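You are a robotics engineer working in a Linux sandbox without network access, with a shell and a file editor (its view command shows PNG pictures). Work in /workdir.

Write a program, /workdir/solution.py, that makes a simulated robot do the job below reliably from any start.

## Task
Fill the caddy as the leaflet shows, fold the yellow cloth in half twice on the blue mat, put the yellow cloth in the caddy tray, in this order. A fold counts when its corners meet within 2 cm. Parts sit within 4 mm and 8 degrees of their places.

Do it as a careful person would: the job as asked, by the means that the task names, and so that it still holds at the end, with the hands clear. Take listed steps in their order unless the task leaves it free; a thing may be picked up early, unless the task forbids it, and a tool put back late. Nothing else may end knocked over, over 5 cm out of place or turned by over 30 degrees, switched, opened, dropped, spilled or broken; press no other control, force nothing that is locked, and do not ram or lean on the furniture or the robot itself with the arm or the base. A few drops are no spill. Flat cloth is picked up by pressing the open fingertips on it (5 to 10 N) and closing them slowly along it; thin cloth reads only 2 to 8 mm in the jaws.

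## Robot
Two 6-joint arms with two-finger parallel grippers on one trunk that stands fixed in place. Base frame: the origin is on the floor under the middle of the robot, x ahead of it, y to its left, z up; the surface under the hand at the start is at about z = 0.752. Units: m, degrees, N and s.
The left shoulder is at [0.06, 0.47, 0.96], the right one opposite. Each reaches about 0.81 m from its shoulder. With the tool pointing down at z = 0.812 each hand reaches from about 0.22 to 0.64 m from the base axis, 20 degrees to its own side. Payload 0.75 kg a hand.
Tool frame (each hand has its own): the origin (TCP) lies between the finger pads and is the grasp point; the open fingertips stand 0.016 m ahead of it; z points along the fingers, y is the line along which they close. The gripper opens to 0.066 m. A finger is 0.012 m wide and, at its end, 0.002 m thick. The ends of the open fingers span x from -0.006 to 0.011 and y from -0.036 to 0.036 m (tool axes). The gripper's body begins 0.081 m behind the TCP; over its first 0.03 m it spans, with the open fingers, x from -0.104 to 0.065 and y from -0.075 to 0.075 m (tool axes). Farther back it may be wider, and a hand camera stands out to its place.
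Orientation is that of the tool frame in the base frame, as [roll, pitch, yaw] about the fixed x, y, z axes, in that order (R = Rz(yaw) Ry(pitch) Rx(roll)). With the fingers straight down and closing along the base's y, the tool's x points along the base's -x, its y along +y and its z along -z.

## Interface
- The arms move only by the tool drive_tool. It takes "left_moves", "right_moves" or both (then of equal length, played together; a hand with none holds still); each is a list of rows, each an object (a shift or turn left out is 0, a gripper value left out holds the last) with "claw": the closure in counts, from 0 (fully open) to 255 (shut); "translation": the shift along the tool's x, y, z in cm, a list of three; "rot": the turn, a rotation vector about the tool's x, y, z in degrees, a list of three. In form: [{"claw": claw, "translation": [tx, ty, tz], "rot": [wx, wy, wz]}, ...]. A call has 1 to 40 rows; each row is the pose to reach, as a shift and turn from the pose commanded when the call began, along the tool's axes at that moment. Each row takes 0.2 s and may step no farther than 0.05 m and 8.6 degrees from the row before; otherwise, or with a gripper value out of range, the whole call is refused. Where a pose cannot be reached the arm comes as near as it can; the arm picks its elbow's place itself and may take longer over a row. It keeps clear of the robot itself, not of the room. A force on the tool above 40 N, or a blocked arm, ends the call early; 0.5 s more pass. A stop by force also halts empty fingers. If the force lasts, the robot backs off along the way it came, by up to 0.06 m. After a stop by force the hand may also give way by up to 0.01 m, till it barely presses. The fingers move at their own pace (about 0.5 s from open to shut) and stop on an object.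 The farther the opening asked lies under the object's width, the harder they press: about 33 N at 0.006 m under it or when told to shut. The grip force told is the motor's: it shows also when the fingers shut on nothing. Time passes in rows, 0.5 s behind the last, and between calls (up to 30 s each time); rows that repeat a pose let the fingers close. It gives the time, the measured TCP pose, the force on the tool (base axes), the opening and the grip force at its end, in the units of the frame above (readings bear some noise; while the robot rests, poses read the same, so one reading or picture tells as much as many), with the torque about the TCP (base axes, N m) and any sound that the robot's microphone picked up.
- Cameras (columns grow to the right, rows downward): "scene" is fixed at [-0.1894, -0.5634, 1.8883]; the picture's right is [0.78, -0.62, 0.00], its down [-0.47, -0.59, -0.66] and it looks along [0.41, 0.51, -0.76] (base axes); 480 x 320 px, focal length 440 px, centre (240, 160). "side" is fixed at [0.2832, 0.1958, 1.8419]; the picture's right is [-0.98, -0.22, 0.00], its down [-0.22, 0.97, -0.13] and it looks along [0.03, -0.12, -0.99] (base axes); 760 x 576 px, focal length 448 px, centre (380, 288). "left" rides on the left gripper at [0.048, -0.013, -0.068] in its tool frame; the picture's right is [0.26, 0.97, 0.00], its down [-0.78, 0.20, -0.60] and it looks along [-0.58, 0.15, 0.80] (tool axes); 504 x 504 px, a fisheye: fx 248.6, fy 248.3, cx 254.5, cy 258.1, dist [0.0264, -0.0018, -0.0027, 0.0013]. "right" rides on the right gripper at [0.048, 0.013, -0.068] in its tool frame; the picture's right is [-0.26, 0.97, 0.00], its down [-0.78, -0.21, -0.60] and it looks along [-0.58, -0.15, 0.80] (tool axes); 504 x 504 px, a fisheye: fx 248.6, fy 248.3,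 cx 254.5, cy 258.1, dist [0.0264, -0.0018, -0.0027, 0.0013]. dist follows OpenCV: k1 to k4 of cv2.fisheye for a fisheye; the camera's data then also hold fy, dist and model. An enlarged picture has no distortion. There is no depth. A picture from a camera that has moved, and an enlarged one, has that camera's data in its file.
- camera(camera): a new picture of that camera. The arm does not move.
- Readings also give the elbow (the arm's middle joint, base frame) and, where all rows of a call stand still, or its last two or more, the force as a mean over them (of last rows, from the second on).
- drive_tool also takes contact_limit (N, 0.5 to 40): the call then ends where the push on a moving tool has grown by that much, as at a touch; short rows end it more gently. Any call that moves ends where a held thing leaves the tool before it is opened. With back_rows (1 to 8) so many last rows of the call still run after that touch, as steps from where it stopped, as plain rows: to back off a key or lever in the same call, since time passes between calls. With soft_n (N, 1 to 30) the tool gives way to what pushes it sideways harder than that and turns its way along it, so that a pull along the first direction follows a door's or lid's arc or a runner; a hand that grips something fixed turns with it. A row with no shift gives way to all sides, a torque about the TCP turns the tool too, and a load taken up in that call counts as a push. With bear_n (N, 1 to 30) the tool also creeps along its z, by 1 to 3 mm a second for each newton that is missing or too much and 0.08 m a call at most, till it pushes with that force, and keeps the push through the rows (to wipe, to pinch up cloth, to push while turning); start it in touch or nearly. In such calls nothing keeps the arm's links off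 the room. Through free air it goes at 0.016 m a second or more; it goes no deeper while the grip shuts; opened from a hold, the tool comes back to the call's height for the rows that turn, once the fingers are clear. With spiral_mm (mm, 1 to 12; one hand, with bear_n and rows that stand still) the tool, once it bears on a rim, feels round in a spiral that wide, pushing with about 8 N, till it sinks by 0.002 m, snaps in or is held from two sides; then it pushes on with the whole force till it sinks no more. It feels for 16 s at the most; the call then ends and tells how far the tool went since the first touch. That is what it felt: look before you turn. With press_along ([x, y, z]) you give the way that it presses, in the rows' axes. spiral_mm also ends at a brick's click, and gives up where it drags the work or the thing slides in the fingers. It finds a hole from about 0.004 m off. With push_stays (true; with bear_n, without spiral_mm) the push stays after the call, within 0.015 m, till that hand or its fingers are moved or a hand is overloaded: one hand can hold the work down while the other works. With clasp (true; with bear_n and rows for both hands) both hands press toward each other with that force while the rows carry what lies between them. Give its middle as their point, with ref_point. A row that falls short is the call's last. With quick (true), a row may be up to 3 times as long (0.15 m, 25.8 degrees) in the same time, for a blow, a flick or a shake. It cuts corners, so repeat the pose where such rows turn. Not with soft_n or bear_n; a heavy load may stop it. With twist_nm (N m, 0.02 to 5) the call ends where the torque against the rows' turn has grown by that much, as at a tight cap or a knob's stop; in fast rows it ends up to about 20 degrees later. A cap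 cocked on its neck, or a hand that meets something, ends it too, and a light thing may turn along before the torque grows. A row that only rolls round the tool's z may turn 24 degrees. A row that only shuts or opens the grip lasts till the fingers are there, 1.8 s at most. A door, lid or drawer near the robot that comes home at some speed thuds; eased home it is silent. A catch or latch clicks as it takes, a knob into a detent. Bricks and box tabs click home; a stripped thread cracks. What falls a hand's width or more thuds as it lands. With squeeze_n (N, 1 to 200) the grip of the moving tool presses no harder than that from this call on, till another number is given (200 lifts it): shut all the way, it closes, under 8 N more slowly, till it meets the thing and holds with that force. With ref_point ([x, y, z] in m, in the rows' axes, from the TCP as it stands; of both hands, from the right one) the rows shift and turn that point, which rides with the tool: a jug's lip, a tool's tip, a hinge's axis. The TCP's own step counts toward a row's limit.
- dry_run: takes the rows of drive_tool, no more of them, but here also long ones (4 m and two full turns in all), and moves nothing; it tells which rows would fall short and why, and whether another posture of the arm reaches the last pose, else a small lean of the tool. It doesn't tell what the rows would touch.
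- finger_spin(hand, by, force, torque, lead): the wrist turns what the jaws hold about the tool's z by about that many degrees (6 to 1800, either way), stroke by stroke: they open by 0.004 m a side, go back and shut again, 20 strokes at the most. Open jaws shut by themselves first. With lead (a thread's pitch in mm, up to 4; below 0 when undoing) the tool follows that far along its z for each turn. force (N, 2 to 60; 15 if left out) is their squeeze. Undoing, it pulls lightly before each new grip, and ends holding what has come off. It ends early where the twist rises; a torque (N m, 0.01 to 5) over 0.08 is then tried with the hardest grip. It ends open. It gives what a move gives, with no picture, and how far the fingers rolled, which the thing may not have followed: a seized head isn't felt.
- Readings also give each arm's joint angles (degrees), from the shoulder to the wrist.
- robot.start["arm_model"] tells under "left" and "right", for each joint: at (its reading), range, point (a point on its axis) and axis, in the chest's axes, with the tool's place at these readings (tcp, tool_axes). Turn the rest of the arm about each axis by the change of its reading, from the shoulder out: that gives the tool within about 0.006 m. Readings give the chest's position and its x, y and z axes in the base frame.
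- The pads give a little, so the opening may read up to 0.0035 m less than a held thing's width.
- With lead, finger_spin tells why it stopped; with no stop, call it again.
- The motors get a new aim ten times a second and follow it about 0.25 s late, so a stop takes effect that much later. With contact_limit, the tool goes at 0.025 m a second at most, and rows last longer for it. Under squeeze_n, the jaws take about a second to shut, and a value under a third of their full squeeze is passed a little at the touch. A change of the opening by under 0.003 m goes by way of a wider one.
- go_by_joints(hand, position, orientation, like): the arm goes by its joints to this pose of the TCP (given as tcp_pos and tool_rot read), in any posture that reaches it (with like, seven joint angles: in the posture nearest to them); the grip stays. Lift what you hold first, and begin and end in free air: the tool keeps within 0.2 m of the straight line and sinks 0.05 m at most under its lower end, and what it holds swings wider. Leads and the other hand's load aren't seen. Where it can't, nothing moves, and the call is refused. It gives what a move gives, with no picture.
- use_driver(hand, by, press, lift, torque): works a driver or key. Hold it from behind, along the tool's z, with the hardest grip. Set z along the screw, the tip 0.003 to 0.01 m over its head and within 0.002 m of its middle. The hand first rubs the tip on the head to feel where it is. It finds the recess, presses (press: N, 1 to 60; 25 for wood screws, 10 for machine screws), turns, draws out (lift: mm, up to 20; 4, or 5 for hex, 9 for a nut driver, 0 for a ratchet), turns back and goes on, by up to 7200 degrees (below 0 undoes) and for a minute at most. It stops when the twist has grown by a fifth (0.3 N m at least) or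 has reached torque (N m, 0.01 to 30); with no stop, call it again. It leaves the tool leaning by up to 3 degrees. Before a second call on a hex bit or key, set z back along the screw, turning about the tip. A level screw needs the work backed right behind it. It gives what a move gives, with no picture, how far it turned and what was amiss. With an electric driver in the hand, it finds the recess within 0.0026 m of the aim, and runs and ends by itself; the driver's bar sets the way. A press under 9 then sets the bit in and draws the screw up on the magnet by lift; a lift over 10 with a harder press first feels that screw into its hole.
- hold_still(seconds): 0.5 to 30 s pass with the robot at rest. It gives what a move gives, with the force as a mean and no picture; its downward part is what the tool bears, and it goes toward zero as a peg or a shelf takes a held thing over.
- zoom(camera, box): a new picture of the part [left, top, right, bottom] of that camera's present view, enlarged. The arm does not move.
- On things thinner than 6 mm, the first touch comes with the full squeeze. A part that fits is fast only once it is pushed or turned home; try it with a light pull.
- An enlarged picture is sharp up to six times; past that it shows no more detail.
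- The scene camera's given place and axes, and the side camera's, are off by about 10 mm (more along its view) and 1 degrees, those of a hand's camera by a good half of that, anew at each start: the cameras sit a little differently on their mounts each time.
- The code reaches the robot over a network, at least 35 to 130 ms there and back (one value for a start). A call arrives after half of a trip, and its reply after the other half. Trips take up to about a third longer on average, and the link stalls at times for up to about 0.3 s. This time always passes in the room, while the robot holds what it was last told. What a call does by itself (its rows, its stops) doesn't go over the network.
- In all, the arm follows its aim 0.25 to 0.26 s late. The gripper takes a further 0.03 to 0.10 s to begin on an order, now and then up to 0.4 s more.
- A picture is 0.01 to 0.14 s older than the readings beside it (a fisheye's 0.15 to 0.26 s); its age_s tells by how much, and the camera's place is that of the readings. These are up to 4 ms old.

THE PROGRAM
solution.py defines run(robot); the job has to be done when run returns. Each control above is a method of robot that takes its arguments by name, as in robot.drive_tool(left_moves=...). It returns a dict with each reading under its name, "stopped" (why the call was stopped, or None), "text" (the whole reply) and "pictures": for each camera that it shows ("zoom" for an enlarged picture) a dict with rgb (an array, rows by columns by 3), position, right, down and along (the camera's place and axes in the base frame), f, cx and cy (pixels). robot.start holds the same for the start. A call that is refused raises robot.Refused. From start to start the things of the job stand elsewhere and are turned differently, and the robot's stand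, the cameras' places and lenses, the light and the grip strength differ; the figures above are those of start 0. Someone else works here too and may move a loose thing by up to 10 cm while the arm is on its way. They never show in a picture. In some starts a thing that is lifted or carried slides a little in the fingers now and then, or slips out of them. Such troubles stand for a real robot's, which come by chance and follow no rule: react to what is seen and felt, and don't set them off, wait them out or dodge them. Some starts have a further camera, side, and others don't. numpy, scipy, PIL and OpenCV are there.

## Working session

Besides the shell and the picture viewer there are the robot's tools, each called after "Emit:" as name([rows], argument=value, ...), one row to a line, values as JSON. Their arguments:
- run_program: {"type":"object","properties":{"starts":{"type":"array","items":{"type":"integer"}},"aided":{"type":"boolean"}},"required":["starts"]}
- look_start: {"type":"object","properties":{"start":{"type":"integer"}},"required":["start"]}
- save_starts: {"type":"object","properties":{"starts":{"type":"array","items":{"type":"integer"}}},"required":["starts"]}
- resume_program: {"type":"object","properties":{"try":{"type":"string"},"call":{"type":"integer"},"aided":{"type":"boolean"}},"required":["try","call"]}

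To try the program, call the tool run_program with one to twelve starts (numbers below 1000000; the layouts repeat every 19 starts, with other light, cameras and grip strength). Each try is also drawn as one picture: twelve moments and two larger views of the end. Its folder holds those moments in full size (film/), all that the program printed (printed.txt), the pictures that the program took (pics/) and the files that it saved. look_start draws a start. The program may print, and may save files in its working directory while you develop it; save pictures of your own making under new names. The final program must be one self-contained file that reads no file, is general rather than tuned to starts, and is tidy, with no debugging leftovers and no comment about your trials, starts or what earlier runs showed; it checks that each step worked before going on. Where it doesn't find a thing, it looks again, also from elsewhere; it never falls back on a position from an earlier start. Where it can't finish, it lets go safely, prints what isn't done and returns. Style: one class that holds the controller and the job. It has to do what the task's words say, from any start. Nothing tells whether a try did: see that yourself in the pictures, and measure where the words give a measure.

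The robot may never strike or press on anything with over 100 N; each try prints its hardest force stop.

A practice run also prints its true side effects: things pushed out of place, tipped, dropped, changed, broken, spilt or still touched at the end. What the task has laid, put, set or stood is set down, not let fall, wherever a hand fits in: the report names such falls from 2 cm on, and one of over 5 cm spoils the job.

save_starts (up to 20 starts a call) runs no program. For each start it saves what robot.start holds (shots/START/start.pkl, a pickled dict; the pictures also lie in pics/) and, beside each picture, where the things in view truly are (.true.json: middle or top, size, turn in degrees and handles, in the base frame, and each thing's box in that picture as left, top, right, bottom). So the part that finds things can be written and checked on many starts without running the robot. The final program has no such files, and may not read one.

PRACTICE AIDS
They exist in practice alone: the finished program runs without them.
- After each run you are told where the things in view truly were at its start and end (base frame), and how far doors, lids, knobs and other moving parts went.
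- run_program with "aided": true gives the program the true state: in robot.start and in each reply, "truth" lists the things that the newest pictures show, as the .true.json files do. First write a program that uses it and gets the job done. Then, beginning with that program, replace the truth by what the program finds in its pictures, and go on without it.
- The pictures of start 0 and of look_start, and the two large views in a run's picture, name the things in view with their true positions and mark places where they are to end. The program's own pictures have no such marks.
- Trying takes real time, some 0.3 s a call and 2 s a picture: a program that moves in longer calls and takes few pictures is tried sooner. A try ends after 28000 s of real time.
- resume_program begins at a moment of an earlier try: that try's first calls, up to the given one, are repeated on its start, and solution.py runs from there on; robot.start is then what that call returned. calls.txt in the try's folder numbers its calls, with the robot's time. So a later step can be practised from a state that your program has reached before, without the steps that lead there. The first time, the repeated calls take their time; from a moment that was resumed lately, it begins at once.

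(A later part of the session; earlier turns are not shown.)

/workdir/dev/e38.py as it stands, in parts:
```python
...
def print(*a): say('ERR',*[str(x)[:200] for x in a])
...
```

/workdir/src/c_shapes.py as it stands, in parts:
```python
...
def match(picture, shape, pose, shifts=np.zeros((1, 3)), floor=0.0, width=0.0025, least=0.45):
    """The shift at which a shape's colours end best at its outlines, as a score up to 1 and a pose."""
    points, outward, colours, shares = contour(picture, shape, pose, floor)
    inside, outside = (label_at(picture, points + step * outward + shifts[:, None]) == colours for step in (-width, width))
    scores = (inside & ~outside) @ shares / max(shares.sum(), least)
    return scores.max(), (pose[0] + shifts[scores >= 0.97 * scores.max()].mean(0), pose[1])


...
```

```bash
cd /workdir; for f in runs/048_*/out.txt; do echo "== $f"; sed -n '/VARIANT/,$p' $f | grep -E "VARIANT|REL (_grip|_held|fold_again|draw_folded|end)|folded ->|ERR|stopped|MISS|scoop left.*0\.00(28|35)|TIP|even_corner" | sed 's/np.float64//g' | cut -c1-150 | head -24; done
```

```text
== runs/048_start272/out.txt
VARIANT 272 way 0.05 A (0.01, 0.008)
 556.5 even_corner left -> 8 p17
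 562.6 even_corner right -> 9 p19
 562.6 folded -> (True, [294.0, 139.0, 303.0, 141.0], 6.7) p19
 585.6 scoop left -> (True, [-105.0, -86.0], 86, 'tilt', 11, 0.0017, 33.2, 'slip', [-2, -2, 2, 4, 2, 1], (0.027, 0.0028)) p21
REL _grip L (3,0,3) R (-11,13,13)
REL _held L (3,0,3) R (-12,12,13)
TIP [-109.5  -61.   764.3] [-153.  208.  758.]
REL fold_again L (3,0,3) R (-12,0,12)
 596.0 even_corner left -> 5 p27
 619.5 even_corner right -> 8 p31
 619.5 folded -> (True, [291.0, 138.0, 299.0, 141.0], 9.6) p31
   stopped 636.6 stopped in row 2 (left hand): the held thing left the tool; the commanded pose is now the 
 639.7 scoop left -> (True, [-102.0, -83.0], 84, 'tilt', 11, 0.0026, 33.1, 'slip', [2, 2, 3, 2, 0, -1], (0.028, 0.0035)) p33
REL _grip L (3,-2,3) R (-9,11,14)
REL _held (2,-2,4) (8,3,21) (20,-17,28) max 38
TIP [-97.4 187.4 766.8] [-152.  208.  758.]
REL fold_again (2,-1,3) (-1,30,69) (1,13,61) max 75
 658.2 folded -> (False, [181.0, 147.0, 184.0, 137.0], 7.9) p38
== runs/048_start273/out.txt
VARIANT 273 way 0.062 A (0.01, 0.008)
 724.1 even_corner left -> 10 p33
 748.5 even_corner right -> 8 p37
 748.5 folded -> (True, [286.0, 140.0, 307.0, 146.0], 6.9) p37
   stopped 765.6 stopped in row 2 (left hand): the held thing left the tool; the commanded pose is now the 
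 770.4 scoop left -> (True, [-72.0, -116.0], 92, 'tilt', 19, 0.0024, 33.6, 'slip', [-1, 2, 3, 2, 0, 0], (0.027, 0.0028)) p39
REL _grip L (-14,-5,0) R (-18,7,-10)
REL _held (-17,-4,0) (-3,-29,38) (29,-32,48) max 72
TIP [-99.8 155.5 767.4] [-153.  173.  753.]
REL fold_again (-17,-3,0) (-15,-4,17) (-3,-13,20) max 26
 785.2 folded -> (False, [141.0, 154.0, 143.0, 147.0], 9.1) p45
== runs/048_start274/out.txt
VARIANT 274 way 0.072 A (0.01, 0.008)
 524.9 even_corner left -> 8 p15
 531.2 even_corner right -> 8 p17
 531.2 folded -> (True, [294.0, 145.0, 300.0, 131.0], 8.2) p17
   stopped 548.0 stopped in row 2 (left hand): the held thing left the tool; the commanded pose is now the 
 551.1 scoop left -> (True, [-81.0, -71.0], 86, 'tilt', 9, 0.0024, 22.9, 'slip', [-2, 0, 5, 6, 2, 1], (0.027, 0.0028)) p19
REL _grip L (1,-11,2) R (2,2,22)
REL _held (0,-11,2) (36,-13,3) (-45,-106,2) max 123
TIP [-58.2 201.5 767.7] [-129.  224.  751.]
REL fold_again (0,-11,2) (38,1,1) (-44,-106,2) max 134
 567.1 folded -> (False, [166.0, 151.0, 136.0, 143.0], 24.8) p25
   stopped 599.6 stopped in row 4 (left hand): the held thing left the tool; the commanded pose is now the 
 686.0 scoop left -> (True, [-15.0, -46.0], 1, 'tilt', 12, 0.0028, 6.9, 'slip', [3], (0.024,)) p34
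ERR the hands would meet
== runs/048_start275/out.txt
VARIANT 275 way 0.05 B (0.01, 0.008)
 456.8 scoop left -> (True, [16.0, 263.0], 66, 'tilt', 2, 0.0028, 4.1, 'slip', [0], (0.024,)) p1
 597.6 even_corner left -> 8 p15
 603.9 even_corner right -> 7 p17
 603.9 folded -> (True, [286.0, 142.0, 298.0, 139.0], 5.6) p17
 625.6 scoop left -> (True, [-101.0, -68.0], 86, 'tilt', 6, 0.0021, 19.8, 'slip', [0, 1, 0, 2, 2, 2], (0.027, 0.0028)) p19
REL _grip L (9,-3,-1) R (-11,31,31)
REL _held (9,-3,-1) (4,3,15) (31,-54,25) max 67
TIP [-83.7 203.7 767.7] [-134.  224.  755.]
REL fold_again (9,-3,0) (3,4,13) (10,-18,28) max 34
 667.2 even_corner left -> 18 p31
 667.2 folded -> (False, [150.0, 147.0, 147.0, 138.0], 1.2) p31
   stopped 684.8 stopped in row 4 (left hand): the held thing left the tool; the commanded pose is now the 
   stopped 705.0 stopped in row 4 (left hand): the held thing left the tool; the commanded pose is now the 
 785.4 scoop left -> (True, [-106.0, 87.0], -62, 'tilt', 2, 0.0035, 9.2, 'slip', [2], (0.024,)) p36
ERR the hands would meet
== runs/048_start276/out.txt
VARIANT 276 way 0.062 B (0.01, 0.008)
   stopped 654.6 stopped in row 4 (right hand): the force on the tool passed its limit at 40 N (the reading
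ERR the cloth slipped or caught
   stopped 686.4 stopped in row 9 (left hand): the held thing left the tool; the commanded pose is now the 
ERR the cloth slipped or caught
   stopped 731.1 stopped in row 7 (right hand): the held thing left the tool; the commanded pose is now the
ERR the cloth slipped or caught
ERR the cloth slipped or caught
   stopped 774.8 stopped in row 7 (left hand): the force on the tool passed its limit at 40 N (the readings
== runs/048_start277/out.txt
VARIANT 277 way 0.072 B (0.01, 0.008)
 544.7 even_corner left -> 999 p21
 544.7 folded -> (False, [293.0, 137.0, 310.0, 117.0], 15.1) p21
 820.3 even_corner left -> 10 p48
 826.5 even_corner right -> 11 p50
 826.5 folded -> (True, [296.0, 136.0, 308.0, 140.0], 11.2) p50
   stopped 845.8 stopped in row 2 (left hand): the held thing left the tool; the commanded pose is now the 
 848.9 scoop left -> (True, [-71.0, -75.0], 88, 'tilt', 23, 0.0026, 33.2, 'slip', [0, 0, 1, 3, 2, 2], (0.027, 0.0028)) p52
REL _grip L (-6,0,2) R (4,7,10)
REL _held (-5,-1,0) (19,11,15) (3,-4,25) max 30
TIP [-63.5 199.  768. ] [-137.  215.  751.]
REL fold_again (-6,-1,1) (9,12,12) (6,2,18) max 22
 887.8 even_corner left -> 18 p64
 887.8 folded -> (False, [154.0, 151.0, 148.0, 120.0], 6.0) p64
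== runs/048_start278/out.txt
VARIANT 278 way 0.05 A (0.014, 0.001)
 532.7 even_corner left -> 11 p16
 558.1 even_corner right -> 8 p20
 558.1 folded -> (True, [299.0, 138.0, 303.0, 129.0], 9.7) p20
   stopped 575.3 stopped in row 2 (left hand): the held thing left the tool; the commanded pose is now the 
   stopped 576.5 stopped in row 2 (left hand): the held thing left the tool; the commanded pose is now the 
 579.7 scoop left -> (True, [-106.0, -81.0], 86, 'tilt', 7, 0.0015, 27.8, 'slip', [-3, -1, 3, 6, 1, 1], (0.027, 0.0028)) p22
REL _grip L (2,-4,2) R (-11,12,16)
REL _held L (2,-4,2) R (-10,8,11)
TIP [-110.8  -57.3  760.8] [-144.  210.  751.]
REL fold_again L (2,-4,2) R (-9,0,6)
 590.5 even_corner left -> 4 p28
 614.0 even_corner right -> 6 p32
 614.0 folded -> (True, [284.0, 145.0, 301.0, 141.0], 4.6) p32
   stopped 631.9 stopped in row 2 (left hand): the held thing left the tool; the commanded pose is now the 
 635.2 scoop left -> (True, [-102.0, -76.0], 82, 'tilt', 8, 0.002, 20.0, 'slip', [1, 2, 0, 1, 2, 2], (0.028, 0.0035)) p34
REL _grip L (2,-4,2) R (-7,3,6)
REL _held (2,-4,2) (10,1,19) (19,-3,21) max 28
TIP [-86.8 188.5 767.9] [-144.  210.  751.]
REL fold_again (2,-4,2) (10,4,11) (10,-3,12) max 15
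 689.4 even_corner left -> 19 p48
 692.0 even_corner left -> 999 p50
 692.0 folded -> (False, [142.0, 150.0, 148.0, 140.0], 18.5) p50
   stopped 701.6 stopped in row 4 (left hand): the held thing left the tool; the commanded pose is now the 
== runs/048_start279/out.txt
VARIANT 279 way 0.062 A (0.014, 0.001)
 627.8 even_corner left -> 9 p15
 685.3 even_corner right -> 8 p23
 685.3 folded -> (True, [286.0, 146.0, 303.0, 138.0], 5.7) p23
   stopped 703.2 stopped in row 2 (left hand): the held thing left the tool; the commanded pose is now the 
 706.4 scoop left -> (True, [-93.0, -78.0], 83, 'tilt', 10, 0.0022, 33.3, 'slip', [0, -1, 2, 3, 3, 3], (0.027, 0.0028)) p25
REL _grip L (6,-3,2) R (-16,12,12)
REL _held (9,-1,1) (-3,-11,8) (15,-21,29) max 38
TIP [-80.3 197.9 768.4] [-142.  219.  751.]
REL fold_again (9,0,1) (-6,-12,6) (11,-14,22) max 28
 733.4 even_corner left -> 15 p35
 733.4 folded -> (True, [142.0, 146.0, 145.0, 143.0], 4.0) p35
   stopped 743.2 stopped in row 2 (left hand): the held thing left the tool; the commanded pose is now the 
   stopped 744.5 stopped in row 2 (left hand): the held thing left the tool; the commanded pose is now the 
REL _grip (5,4,0) (-4,-6,5) (5,-26,17) max 34
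REL _held (5,3,0) (-4,-7,5) (2,-36,16) max 42
TIP [-74.4 -41.5 772.1] [-132.  114.  753.]
REL draw_folded (5,3,0) (-4,-7,5) (2,-36,16) max 42
   stopped 776.6 stopped in row 2 (right hand): the held thing left the tool; the commanded pose is now the
REL _grip (5,3,0) (-4,-8,5) (5,-42,16) max 47
REL _held (3,2,0) (3,-7,6) (9,-43,16) max 48
TIP [ -66.3 -375.2  765.5] [-139. -223.  755.]
REL draw_folded (4,2,0) (4,-6,6) (10,-41,16) max 46
 792.0 folded -> (False, [147.0, 144.0, 150.0, 138.0], 13.1) p45
== runs/048_start280/out.txt
VARIANT 280 way 0.072 A (0.014, 0.001)
   stopped 741.0 stopped in row 4 (left hand): the held thing left the tool; the commanded pose is now the 
== runs/048_start281/out.txt
VARIANT 281 way 0.05 B (0.014, 0.001)
 685.8 even_corner left -> 5 p20
 692.2 even_corner right -> 3 p22
 692.2 folded -> (True, [293.0, 142.0, 304.0, 143.0], 4.9) p22
   stopped 710.6 stopped in row 2 (left hand): the held thing left the tool; the commanded pose is now the 
 714.0 scoop left -> (True, [-87.0, -100.0], 92, 'tilt', 21, 0.0022, 22.4, 'slip', [-2, 1, 1, 6, 4, 2], (0.027, 0.0028)) p24
REL _grip L (-15,-11,11) R (-3,13,13)
REL _held L (-16,-9,13) R (50,159,17)
TIP [-100.4  172.9  769.1] [-151.  190.  751.]
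REL fold_again L (-17,-8,12) R (51,157,73)
 729.2 folded -> (False, [198.0, 178.0, 130.0, 128.0], 45.3) p29
== runs/048_start282/out.txt
VARIANT 282 way 0.062 B (0.014, 0.001)
 540.9 even_corner left -> 7 p16
 547.4 even_corner right -> 5 p18
 547.4 folded -> (True, [290.0, 143.0, 296.0, 140.0], 4.7) p18
   stopped 564.6 stopped in row 2 (left hand): the held thing left the tool; the commanded pose is now the 
 569.4 scoop left -> (True, [-89.0, -87.0], 89, 'tilt', 13, 0.0022, 32.5, 'slip', [-2, 0, 3, 4, 1, 0], (0.027, 0.0028)) p20
REL _grip L (2,-14,4) R (1,3,24)
REL _held L (3,-10,3) R (19,165,30)
TIP [-82.2 188.4 768.5] [-145.  208.  751.]
REL fold_again L (3,-10,3) R (23,189,13)
 587.1 folded -> (False, [212.0, 168.0, 148.0, 134.0], 16.8) p25
== runs/048_start283/out.txt
VARIANT 283 way 0.072 B (0.014, 0.001)
 535.1 even_corner left -> 9 p17
 541.5 even_corner right -> 9 p19
 541.5 folded -> (True, [287.0, 142.0, 301.0, 140.0], 7.7) p19
 563.2 scoop left -> (True, [-85.0, -84.0], 88, 'tilt', 11, 0.0019, 33.1, 'slip', [-4, -1, 4, 2, 2, 0], (0.027, 0.0028)) p21
REL _grip L (2,3,0) R (-3,2,15)
REL _held L (2,3,0) R (-2,1,13)
TIP [-87.1 -59.7 763.9] [-156.  202.  752.]
REL fold_again L (2,3,0) R (-4,-1,9)
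 585.4 even_corner left -> 6 p29
 609.1 even_corner right -> 5 p33
 609.1 folded -> (True, [291.0, 136.0, 299.0, 142.0], 6.4) p33
   stopped 627.1 stopped in row 2 (left hand): the held thing left the tool; the commanded pose is now the 
 630.3 scoop left -> (True, [-76.0, -82.0], 88, 'tilt', 14, 0.0015, 32.9, 'slip', [1, 0, 2, 6, 1, 0], (0.028, 0.0035)) p35
REL _grip L (3,0,3) R (-7,2,13)
REL _held L (3,0,3) R (-8,5,19)
TIP [-88.8 -58.2 765.4] [-153.  206.  751.]
REL fold_again L (3,0,3) R (-7,1,10)
 640.7 even_corner left -> 6 p41
 663.3 even_corner right -> 5 p45
 663.3 folded -> (True, [292.0, 137.0, 296.0, 139.0], 6.0) p45
 688.4 scoop left -> (True, [-87.0, -82.0], 87, 'tilt', 11, 0.0023, 33.2, 'slip', [0, 1, -2, 3, 2, 1], (0.03, 0.0035)) p47
REL _grip L (3,0,3) R (-18,11,13)
REL _held (3,2,2) (6,6,17) (16,-7,27) max 32
```

```bash
cd /workdir; cat dev/d4.py; python3 dev/d4.py 48 whole2
```

```text
from lib import *
import re
ims=[];lab=[]
for d in sorted(glob.glob(f'runs/{int(sys.argv[1]):03d}_*')):
    T=open(d+'/out.txt').read();M=list(re.finditer(r'peek %s -> 0 p(\d+)'%sys.argv[2],T))
    if not M: continue
    L=pickle.load(open(d+'/log.pkl','rb'))
    for m in M:
        p=L['pics'][int(m[1])];ims.append(bgr(p,0.7));lab.append('%s %.1f'%(d[-3:],1000*p['gap']))
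mont(ims,5,'v/a.png',size=(300,300),labels=lab)
```

View /workdir/v/a.png

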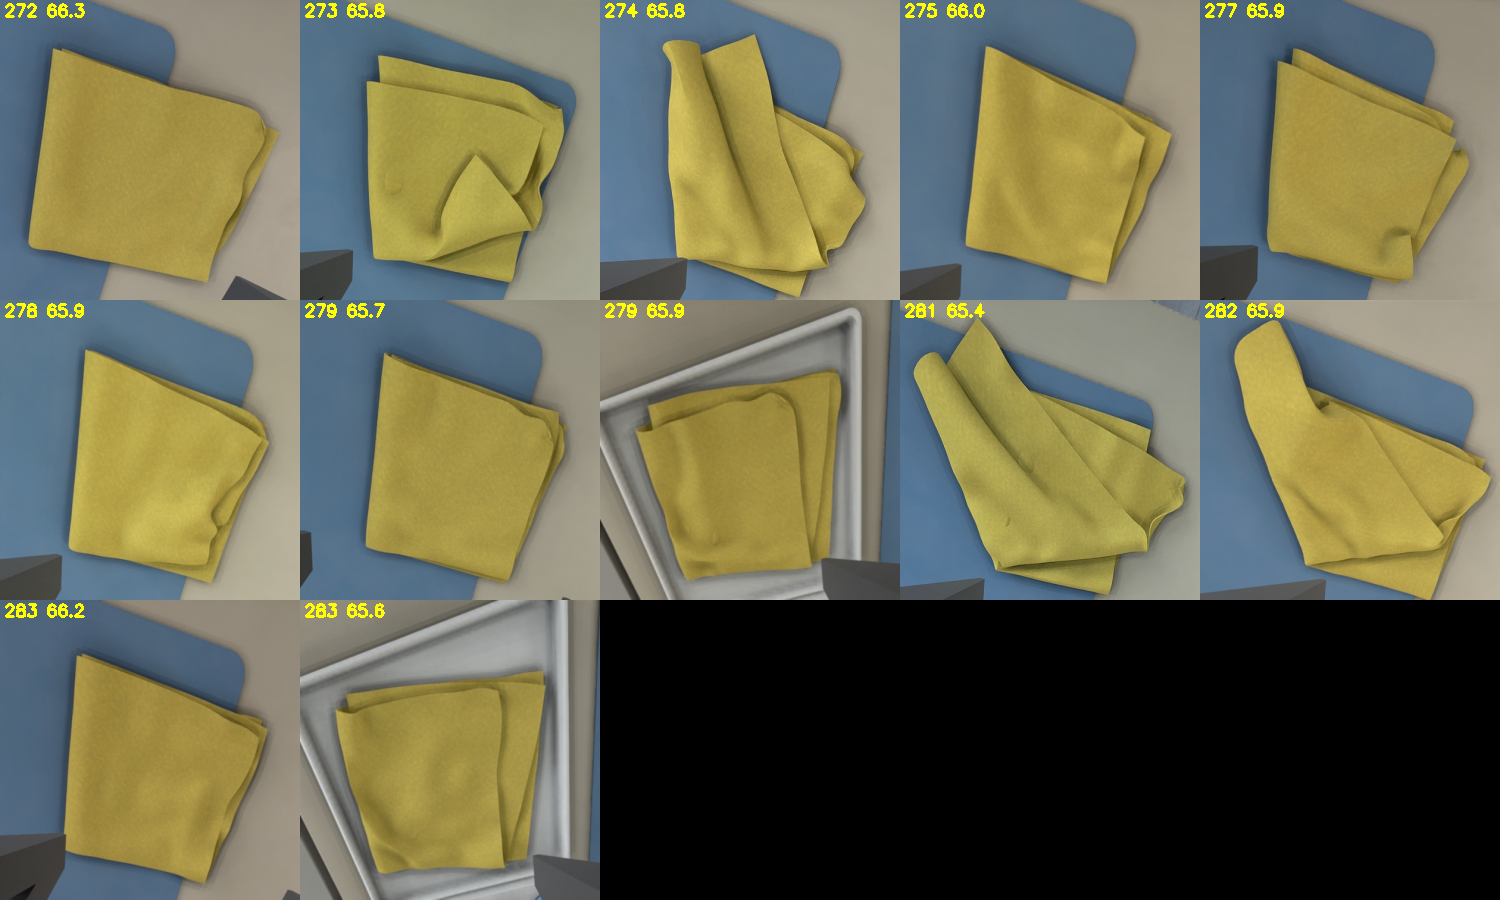

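```bash
cd /workdir; cp v/a.png v/b.png; python3 dev/d4.py 48 grip2; cp v/a.png v/c.png;  python3 dev/d4.py 48 end2; for f in runs/047_*/out.txt; do sed -n '/VARIANT/,$p' $f | grep -B2 -A2 -E "scoop right.*0\.00(2|28|27|35)\)\)" | grep -E "stopped|scoop right|_grip" | cut -c1-125; done
```

```text
   stopped 806.5 stopped in row 2 (right hand): the held thing left the tool; the commanded pose is now the
   stopped 807.6 stopped in row 2 (right hand): the held thing left the tool; the commanded pose is now the
 811.0 scoop right -> (True, [-78.0, -150.0], 90, 'tilt', 4, 0.0021, 23.2, 'slip', [-1, -1, 3, 3, 0, -1], (0.027, 0.002)) p34
REL _grip L (0,-16,11) R (6,27,43)
   stopped 609.0 stopped in row 2 (right hand): the held thing left the tool; the commanded pose is now the
 612.3 scoop right -> (True, [-108.0, -150.0], 89, 'tilt', 6, 0.002, 23.3, 'slip', [2, 1, 0, 1, 1, 0], (0.027, 0.0028)) p23
REL _grip L (-10,-4,5) R (-6,-5,4)
   stopped 585.0 stopped in row 2 (right hand): the held thing left the tool; the commanded pose is now the
 589.8 scoop right -> (True, [-100.0, -126.0], 87, 'tilt', 6, 0.0025, 28.0, 'slip', [2, 0, -2, 1, 1, 1], (0.027, 0.0028)) p19
REL _grip L (0,-7,10) R (7,27,-3)
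 578.7 scoop right -> (True, [-92.0, -122.0], 87, 'tilt', 4, 0.0024, 25.5, 'slip', [0, 0, 2, 2, -1, -1], (0.027, 0.002)) p18
REL _grip L (4,-5,2) R (13,7,6)
 590.3 scoop right -> (True, [-112.0, -136.0], 91, 'tilt', 5, 0.0027, 22.8, 'slip', [-2, -2, -1, 0, -3, -3], (0.027, 0.002)) 
REL _grip L (4,-7,2) R (-3,16,2)
 569.5 scoop right -> (True, [-97.0, -142.0], 91, 'tilt', 4, 0.003, 3.6, 'slip', [4, 1, 1, 2, -2, -2], (0.027, 0.0028)) p20
REL _grip L (-4,-14,-2) R (22,13,35)
   stopped 758.7 stopped in row 2 (right hand): the held thing left the tool; the commanded pose is now the
 763.4 scoop right -> (True, [-89.0, -119.0], 86, 'tilt', 6, 0.0025, 33.1, 'slip', [2, 4, -3, 1, 0, 0], (0.027, 0.0028)) p35
REL _grip L (6,-9,4) R (11,16,13)
   stopped 611.4 stopped in row 2 (right hand): the held thing left the tool; the commanded pose is now the
   stopped 612.9 stopped in row 2 (right hand): the held thing left the tool; the commanded pose is now the
 616.2 scoop right -> (True, [-102.0, -146.0], 91, 'tilt', 4, 0.0018, 33.2, 'slip', [-2, -2, 4, 3, 3, 1], (0.027, 0.002)) p25
REL _grip L (-11,-13,10) R (4,15,27)
 669.7 scoop right -> (True, [-91.0, -142.0], 89, 'tilt', 4, 0.0028, 33.9, 'slip', [1, 1, -2, 1, 0, 0], (0.028, 0.0027)) p36
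REL _grip L (1,-1,7) R (0,-1,3)
   stopped 590.4 stopped in row 2 (right hand): the held thing left the tool; the commanded pose is now the
 595.3 scoop right -> (True, [-100.0, -122.0], 88, 'tilt', 4, 0.0017, 32.8, 'slip', [-1, -2, -1, 2, -1, -1], (0.027, 0.002)) 
REL _grip L (6,0,2) R (-11,13,43)
 634.7 scoop right -> (True, [-90.0, -119.0], 87, 'tilt', 6, 0.0022, 32.9, 'slip', [0, 3, -3, -4, -3, -3], (0.028, 0.0027)) p
REL _grip L (5,-1,2) R (-17,11,23)
   stopped 547.9 stopped in row 2 (right hand): the held thing left the tool; the commanded pose is now the
 552.9 scoop right -> (True, [-98.0, -115.0], 82, 'tilt', 5, 0.002, 31.5, 'slip', [2, 0, -1, 1, 0, -1], (0.027, 0.0028)) p18
REL _grip L (6,-1,1) R (-17,9,8)
   stopped 855.5 stopped in row 2 (right hand): the held thing left the tool; the commanded pose is now the
   stopped 856.7 stopped in row 2 (right hand): the held thing left the tool; the commanded pose is now the
 859.8 scoop right -> (True, [-118.0, -113.0], 83, 'tilt', 6, 0.0027, 33.1, 'slip', [0, -1, -2, 2, 1, 0], (0.027, 0.0028)) p4
REL _grip L (2,-2,11) R (-8,17,-2)
```

View /workdir/v/c.png

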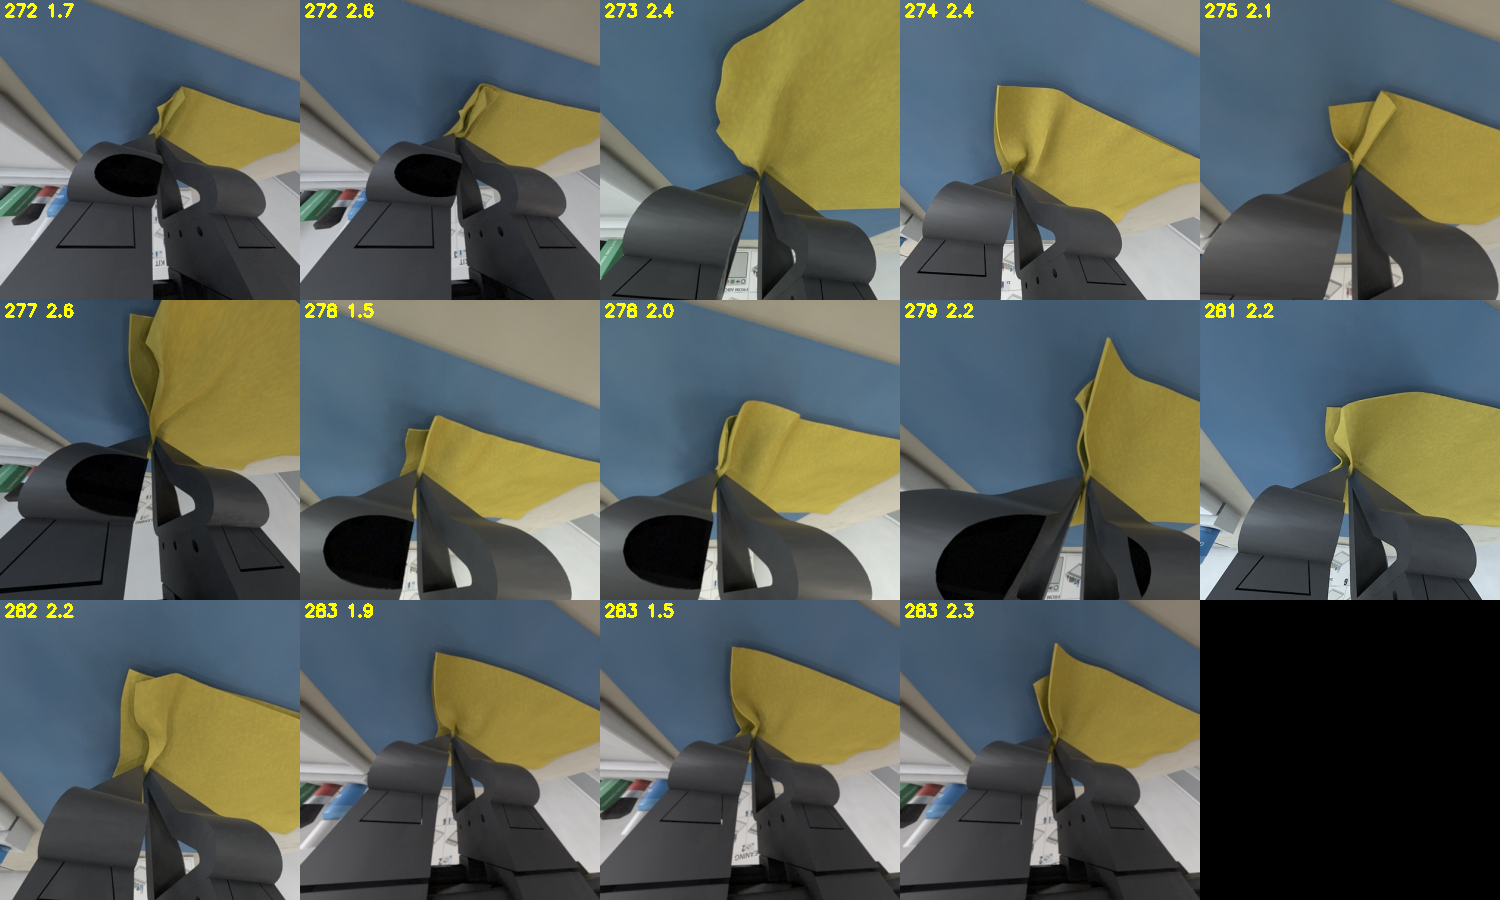

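```bash
cd /workdir; for n in 279 283; do echo == $n; sed -n '/scoop left.*0.00\(28\|35\)))/,$p' runs/048_start$n/out.txt | tail -n +$([ $n = 283 ] && echo 42 || echo 1) | grep -E "REL|SEEN|stroke|scoop|even_c|folded" | cut -c1-140 | head -42; done; for n in 275 277 278; do echo == $n;  tac runs/048_start$n/out.txt | sed '/peek whole2/q' | tac | grep -E "REL|SEEN|stroke|even_c|folded" | cut -c1-100; done
```

```text
== 279
 706.4 scoop left -> (True, [-93.0, -78.0], 83, 'tilt', 10, 0.0022, 33.3, 'slip', [0, -1, 2, 3, 3, 3], (0.027, 0.0028)) p25
REL _grip L (6,-3,2) R (-16,12,12)
REL _held (9,-1,1) (-3,-11,8) (15,-21,29) max 38
REL fold_again (9,0,1) (-6,-12,6) (11,-14,22) max 28
REL raw (9,0,1) (-6,-12,6) (11,-14,22) max 28
SEEN l [11, 7] 4
 730.8 stroke left -> [-7, 6] p33
REL raw (5,3,0) (-6,-8,4) (8,-12,17) max 22
SEEN l [9, 8] 1
 733.4 even_corner left -> 15 p35
 733.4 folded -> (True, [142.0, 146.0, 145.0, 143.0], 4.0) p35
 747.6 scoop left -> (True, [-79.0, 76.0], 89, 'tilt', 11, 0.0015, 34.1, 'slip', [4, 2, 2, 3, 0, -4], (0.021, 0.0055)) p36
REL _grip (5,4,0) (-4,-6,5) (5,-26,17) max 34
REL _held (5,3,0) (-4,-7,5) (2,-36,16) max 42
  cloth draw_folded [[-132, 114, 753], [-130, 78, 769], [-136, 107, 758], [-127, 117, 753]] d [39, 10, 6, 32, 42, 14] 0.27 0.778
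REL draw_folded (5,3,0) (-4,-7,5) (2,-36,16) max 42
 779.8 scoop right -> (True, [-62.0, -43.0], 89, 'tilt', 11, 0.0022, 33.1, 'slip', [4, 2, 0, 0, -1, -1], (0.021, 0.0055)) p40
REL _grip (5,3,0) (-4,-8,5) (5,-42,16) max 47
REL _held (3,2,0) (3,-7,6) (9,-43,16) max 48
  cloth draw_folded [[-140, -225, 755], [-130, -266, 771], [-136, -231, 761], [-136, -223, 755]] d [45, 9, 4, 37, 46, 10] 0.27 0.778
REL draw_folded (4,2,0) (4,-6,6) (10,-41,16) max 46
 792.0 folded -> (False, [147.0, 144.0, 150.0, 138.0], 13.1) p45
 801.2 scoop right -> (True, [-117.0, -350.0], 121, 'tilt', 2, 0.0025, 33.3, 'slip', [13], (0.035,)) p45
 834.0 scoop left -> (False, [-96.0, -84.0], 114, 'tilt', 12, 0.0002, 25.6, 'slip', [4], (0.024,)) p47
 849.6 scoop left -> (True, [-59.0, -58.0], 90, 'tilt', 9, 0.0021, 19.4, 'slip', [3], (0.028,)) p48
 885.4 scoop left -> (True, [-120.0, 123.0], -55, 'tilt', 2, 0.0022, 14.3, 'slip', [2], (0.024,)) p51
 900.0 scoop right -> (True, [-88.0, -95.0], 64, 'tilt', 2, 0.002, 12.1, 'slip', [3], (0.024,)) p52
== 283
SEEN r [0, 0] 1
 657.9 stroke right -> [3, 7] p43
REL one L (3,0,3) R (-4,4,8)
SEEN r [0, 2] 2
 663.3 even_corner right -> 5 p45
 663.3 folded -> (True, [292.0, 137.0, 296.0, 139.0], 6.0) p45
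 688.4 scoop left -> (True, [-87.0, -82.0], 87, 'tilt', 11, 0.0023, 33.2, 'slip', [0, 1, -2, 3, 2, 1], (0.03, 0.0035)) p47
REL _grip L (3,0,3) R (-18,11,13)
REL _held (3,2,2) (6,6,17) (16,-7,27) max 32
REL fold_again (1,2,0) (5,8,4) (13,1,14) max 19
REL raw (1,2,0) (5,8,4) (13,1,14) max 19
SEEN l [9, 4] 2
 713.3 stroke left -> [-9, -4] p55
REL raw (2,4,0) (-1,9,4) (5,1,15) max 15
SEEN l [3, 5] 0
 715.9 even_corner left -> 7 p57
 715.9 folded -> (True, [148.0, 148.0, 142.0, 142.0], 1.2) p57
 730.5 scoop left -> (True, [-80.0, 62.0], 91, 'tilt', 10, 0.0022, 33.1, 'slip', [0, 1, 4, 1, 0, 0], (0.021, 0.0055)) p58
REL _grip (1,4,0) (1,7,6) (6,-13,15) max 23
REL _held (2,3,0) (7,1,7) (3,-29,12) max 34
  cloth draw_folded [[-140, 114, 753], [-137, 84, 765], [-133, 115, 760], [-138, 117, 753]] d [32, 10, 4, 32, 35, 9] 0.27 0.771
REL draw_folded (2,3,0) (7,1,7) (3,-30,12) max 35
 759.9 scoop right -> (True, [-72.0, -40.0], 90, 'tilt', 10, 0.0023, 33.3, 'slip', [1, 3, 1, -1, -2, -2], (0.021, 0.0055)) p62
REL _grip (1,3,0) (6,1,7) (6,-33,12) max 38
REL _held (-1,0,1) (7,0,7) (3,-36,12) max 38
  cloth draw_folded [[-122, -226, 755], [-121, -260, 767], [-115, -226, 762], [-124, -226, 756]] d [36, 10, 2, 35, 36, 11] 0.27 0.777
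REL draw_folded (-2,0,1) (7,0,7) (1,-34,12) max 36
 772.2 folded -> (False, [156.0, 139.0, 146.0, 144.0], 24.6) p67
 783.0 scoop right -> (True, [-106.0, -369.0], 117, 'tilt', 2, 0.0027, 11.2, 'slip', [11], (0.035,)) p67
== 275
REL raw (9,-3,0) (3,4,13) (10,-18,28) max 34
SEEN l [11, 23] 10
 652.7 stroke left -> [-10, 16] p27
REL raw (10,-6,2) (1,8,7) (-1,-4,10) max 17
SEEN l [0, 11] 0
 664.5 stroke left -> [9, -12] p29
REL raw (10,-6,2) (2,5,8) (2,-7,9) max 14
SEEN l [3, 13] 0
 667.2 even_corner left -> 18 p31
 667.2 folded -> (False, [150.0, 147.0, 147.0, 138.0], 1.2) p31
== 277
REL raw (-6,-1,1) (9,12,12) (6,2,18) max 22
SEEN l [-4, 22] 4
 873.7 stroke left -> [4, 2] p60
REL raw (-7,-1,0) (9,16,0) (3,12,7) max 23
SEEN l [1, 9] 3
 885.4 stroke left -> [3, -10] p62
REL raw (-7,0,2) (9,16,4) (4,9,10) max 22
SEEN l [1, 12] 3
 887.8 even_corner left -> 18 p64
 887.8 folded -> (False, [154.0, 151.0, 148.0, 120.0], 6.0) p64
== 278
REL raw (2,-4,2) (10,4,11) (10,-3,12) max 15
SEEN l [15, 15] 5
 662.4 stroke left -> [14, 15] p42
REL raw (1,-2,2) (22,22,1) (32,25,1) max 41
SEEN l [26, -2] 32
 674.6 stroke left -> [24, -8] p44
REL raw (1,-2,2) (26,18,0) (53,26,0) max 59
SEEN l [10, -2] 11
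 686.6 stroke left -> [-6, -6] p46
REL raw (2,-2,2) (27,19,0) (48,22,0) max 52
SEEN l [17, -7] 22
 689.4 even_corner left -> 19 p48
REL raw (2,-2,2) (27,19,0) (48,22,0) max 52
SEEN l [39, -15] 9
 692.0 even_corner left -> 999 p50
 692.0 folded -> (False, [142.0, 150.0, 148.0, 140.0], 18.5) p50
```

```bash
cd /workdir; for f in runs/048_*/out.txt; do python3 - $f <<'EOF'
import sys,re,ast
o=[]
for l in open(sys.argv[1]):
    if 'CHECKPOINT' in l: o.append(l.split()[-1])
    if re.match(r'\s*[\d.]+ fold_once',l):
        m=re.search(r'\((\w+|np\.\w+), (\[\(.*\)\]), .held., (\[.*?\]), (\[.*?\])',l);T=ast.literal_eval(m.group(2));o.append('%d:%+d%s(x%d,%d a%d,%d h%s f%s)'%(float(l.split()[0]),(T[0][0][1]+T[1][0][1])/2,'*'*('True' in m.group(1)),T[0][0][0],T[1][0][0],T[0][1],T[1][1],m.group(3).replace(' ',''),m.group(4).replace(' ','')))
    elif 'cloth spread' in l: o.append('S')
    elif 'cloth draw_out' in l: o.append('D')
    elif ' fetch' in l: o.append('F')
    elif 'ERR' in l: o.append('E:'+l[4:24].strip())
print(sys.argv[1][14:17],*o)
EOF
done; for n in 274 281 282 272 278 283; do echo $n; grep -B12 -m1 "scoop left.*0.0028))" runs/048_start$n/out.txt | grep "REL one" | tail -1; done
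```

```text
272 396.8 D 483:+29(x-132,-124 a103,92 h[80,118] f[5.8,0.5]) 542:+64*(x-153,-150 a94,128 h[104,93] f[0.5,0.8]) F D S 839:+71(x-118,-142 a95,94 h[143,160] f[2.4,0.4])
273 368.9 D D S 537:+75(x-99,-135 a105,129 h[65,103] f[5.5,3.9]) 595:+35(x-161,-133 a72,101 h[106,131] f[5.9,1.2]) 650:+86(x-119,-132 a103,141 h[83,99] f[0.8,1.2]) 710:+24*(x-158,-133 a89,101 h[97,131] f[0.9,0.6]) F
274 378.1 D 450:+112(x-33,-92 a104,82 h[169,115] f[4.1,0.9]) 511:+78*(x-127,-151 a99,110 h[104,94] f[0.5,0.3]) F D S E:the hands would meet
275 441.1 D 523:+105(x-54,-111 a105,97 h[136,104] f[5.1,0.3]) 583:+77*(x-135,-152 a94,104 h[106,95] f[0.4,0.4]) F S E:the hands would meet
276 375.6 D 460:+49(x-37,-84 a106,99 h[153,116] f[8.7,0.3]) 518:+37(x-107,-153 a170,101 h[105,94] f[0.5,2.3]) D S E:the cloth slipped or E:the cloth slipped or E:the cloth slipped or E:the cloth slipped or
277 337.7 D 411:+13(x-129,-102 a107,92 h[95,133] f[4.4,0.5]) 467:+117(x-122,-152 a102,110 h[103,94] f[0.5,1.3]) 531:+47*(x-142,-140 a138,101 h[102,128] f[0.8,1.1]) F D S 708:+124(x-65,-133 a105,124 h[147,99] f[6.2,0.6]) 769:+71*(x-130,-154 a135,80 h[103,112] f[0.4,1.0]) F
278 370.1 D 455:+58(x-76,-92 a105,98 h[102,118] f[8.8,0.7]) 518:+72*(x-141,-154 a101,113 h[104,95] f[0.7,0.7]) F S 804:+53(x-4,-11 a103,162 h[101,99] f[7.3,2.2])
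279 E:the left hand cannot 471.0 D 551:+24(x-146,-135 a108,98 h[87,136] f[3.4,0.3]) 614:+79*(x-137,-148 a109,122 h[104,95] f[0.4,0.6]) F S 920:+84(x-6,26 a95,32 h[138,101] f[4.0,2.8])
280 492.5 D 565:+123(x14,-21 a106,39 h[172,101] f[3.6,2.4]) 625:+56(x-23,8 a105,122 h[98,101] f[5.1,3.1]) D S 788:+53(x-107,-139 a142,98 h[77,107] f[5.6,1.9]) 843:+67(x-155,-153 a96,99 h[139,98] f[1.9,1.1]) 905:+62(x-106,-127 a140,103 h[98,98] f[1.0,2.4])
281 468.5 D 546:+122(x-6,-32 a107,58 h[170,103] f[3.4,1.7]) 607:+81(x-126,-146 a96,133 h[105,99] f[0.3,1.0]) 671:+43*(x-148,-137 a118,101 h[94,122] f[0.6,0.4]) F D S 893:+51(x-142,-141 a109,104 h[127,133] f[1.6,0.1])
282 386.7 D 460:+118(x7,-55 a105,35 h[171,101] f[3.4,2.5]) 527:+62*(x-140,-150 a103,115 h[105,97] f[0.3,0.4]) F D S 756:+64(x-82,-134 a126,100 h[101,133] f[4.3,0.7]) 812:+57(x-143,-128 a106,143 h[124,95] f[0.6,1.3])
283 374.9 D 449:+109(x-32,-102 a105,97 h[173,102] f[3.4,0.3]) 509:+63*(x-143,-151 a105,119 h[105,98] f[0.3,0.5]) F
274
REL one L (6,1,0) R (-4,6,5)
281
REL one L (-1,3,11) R (4,10,2)
282
REL one L (5,-5,3) R (2,2,8)
272
REL one L (3,5,3) R (-9,0,13)
278
REL one L (6,1,-1) R (-6,7,3)
283
REL one L (3,9,0) R (-6,5,9)
```

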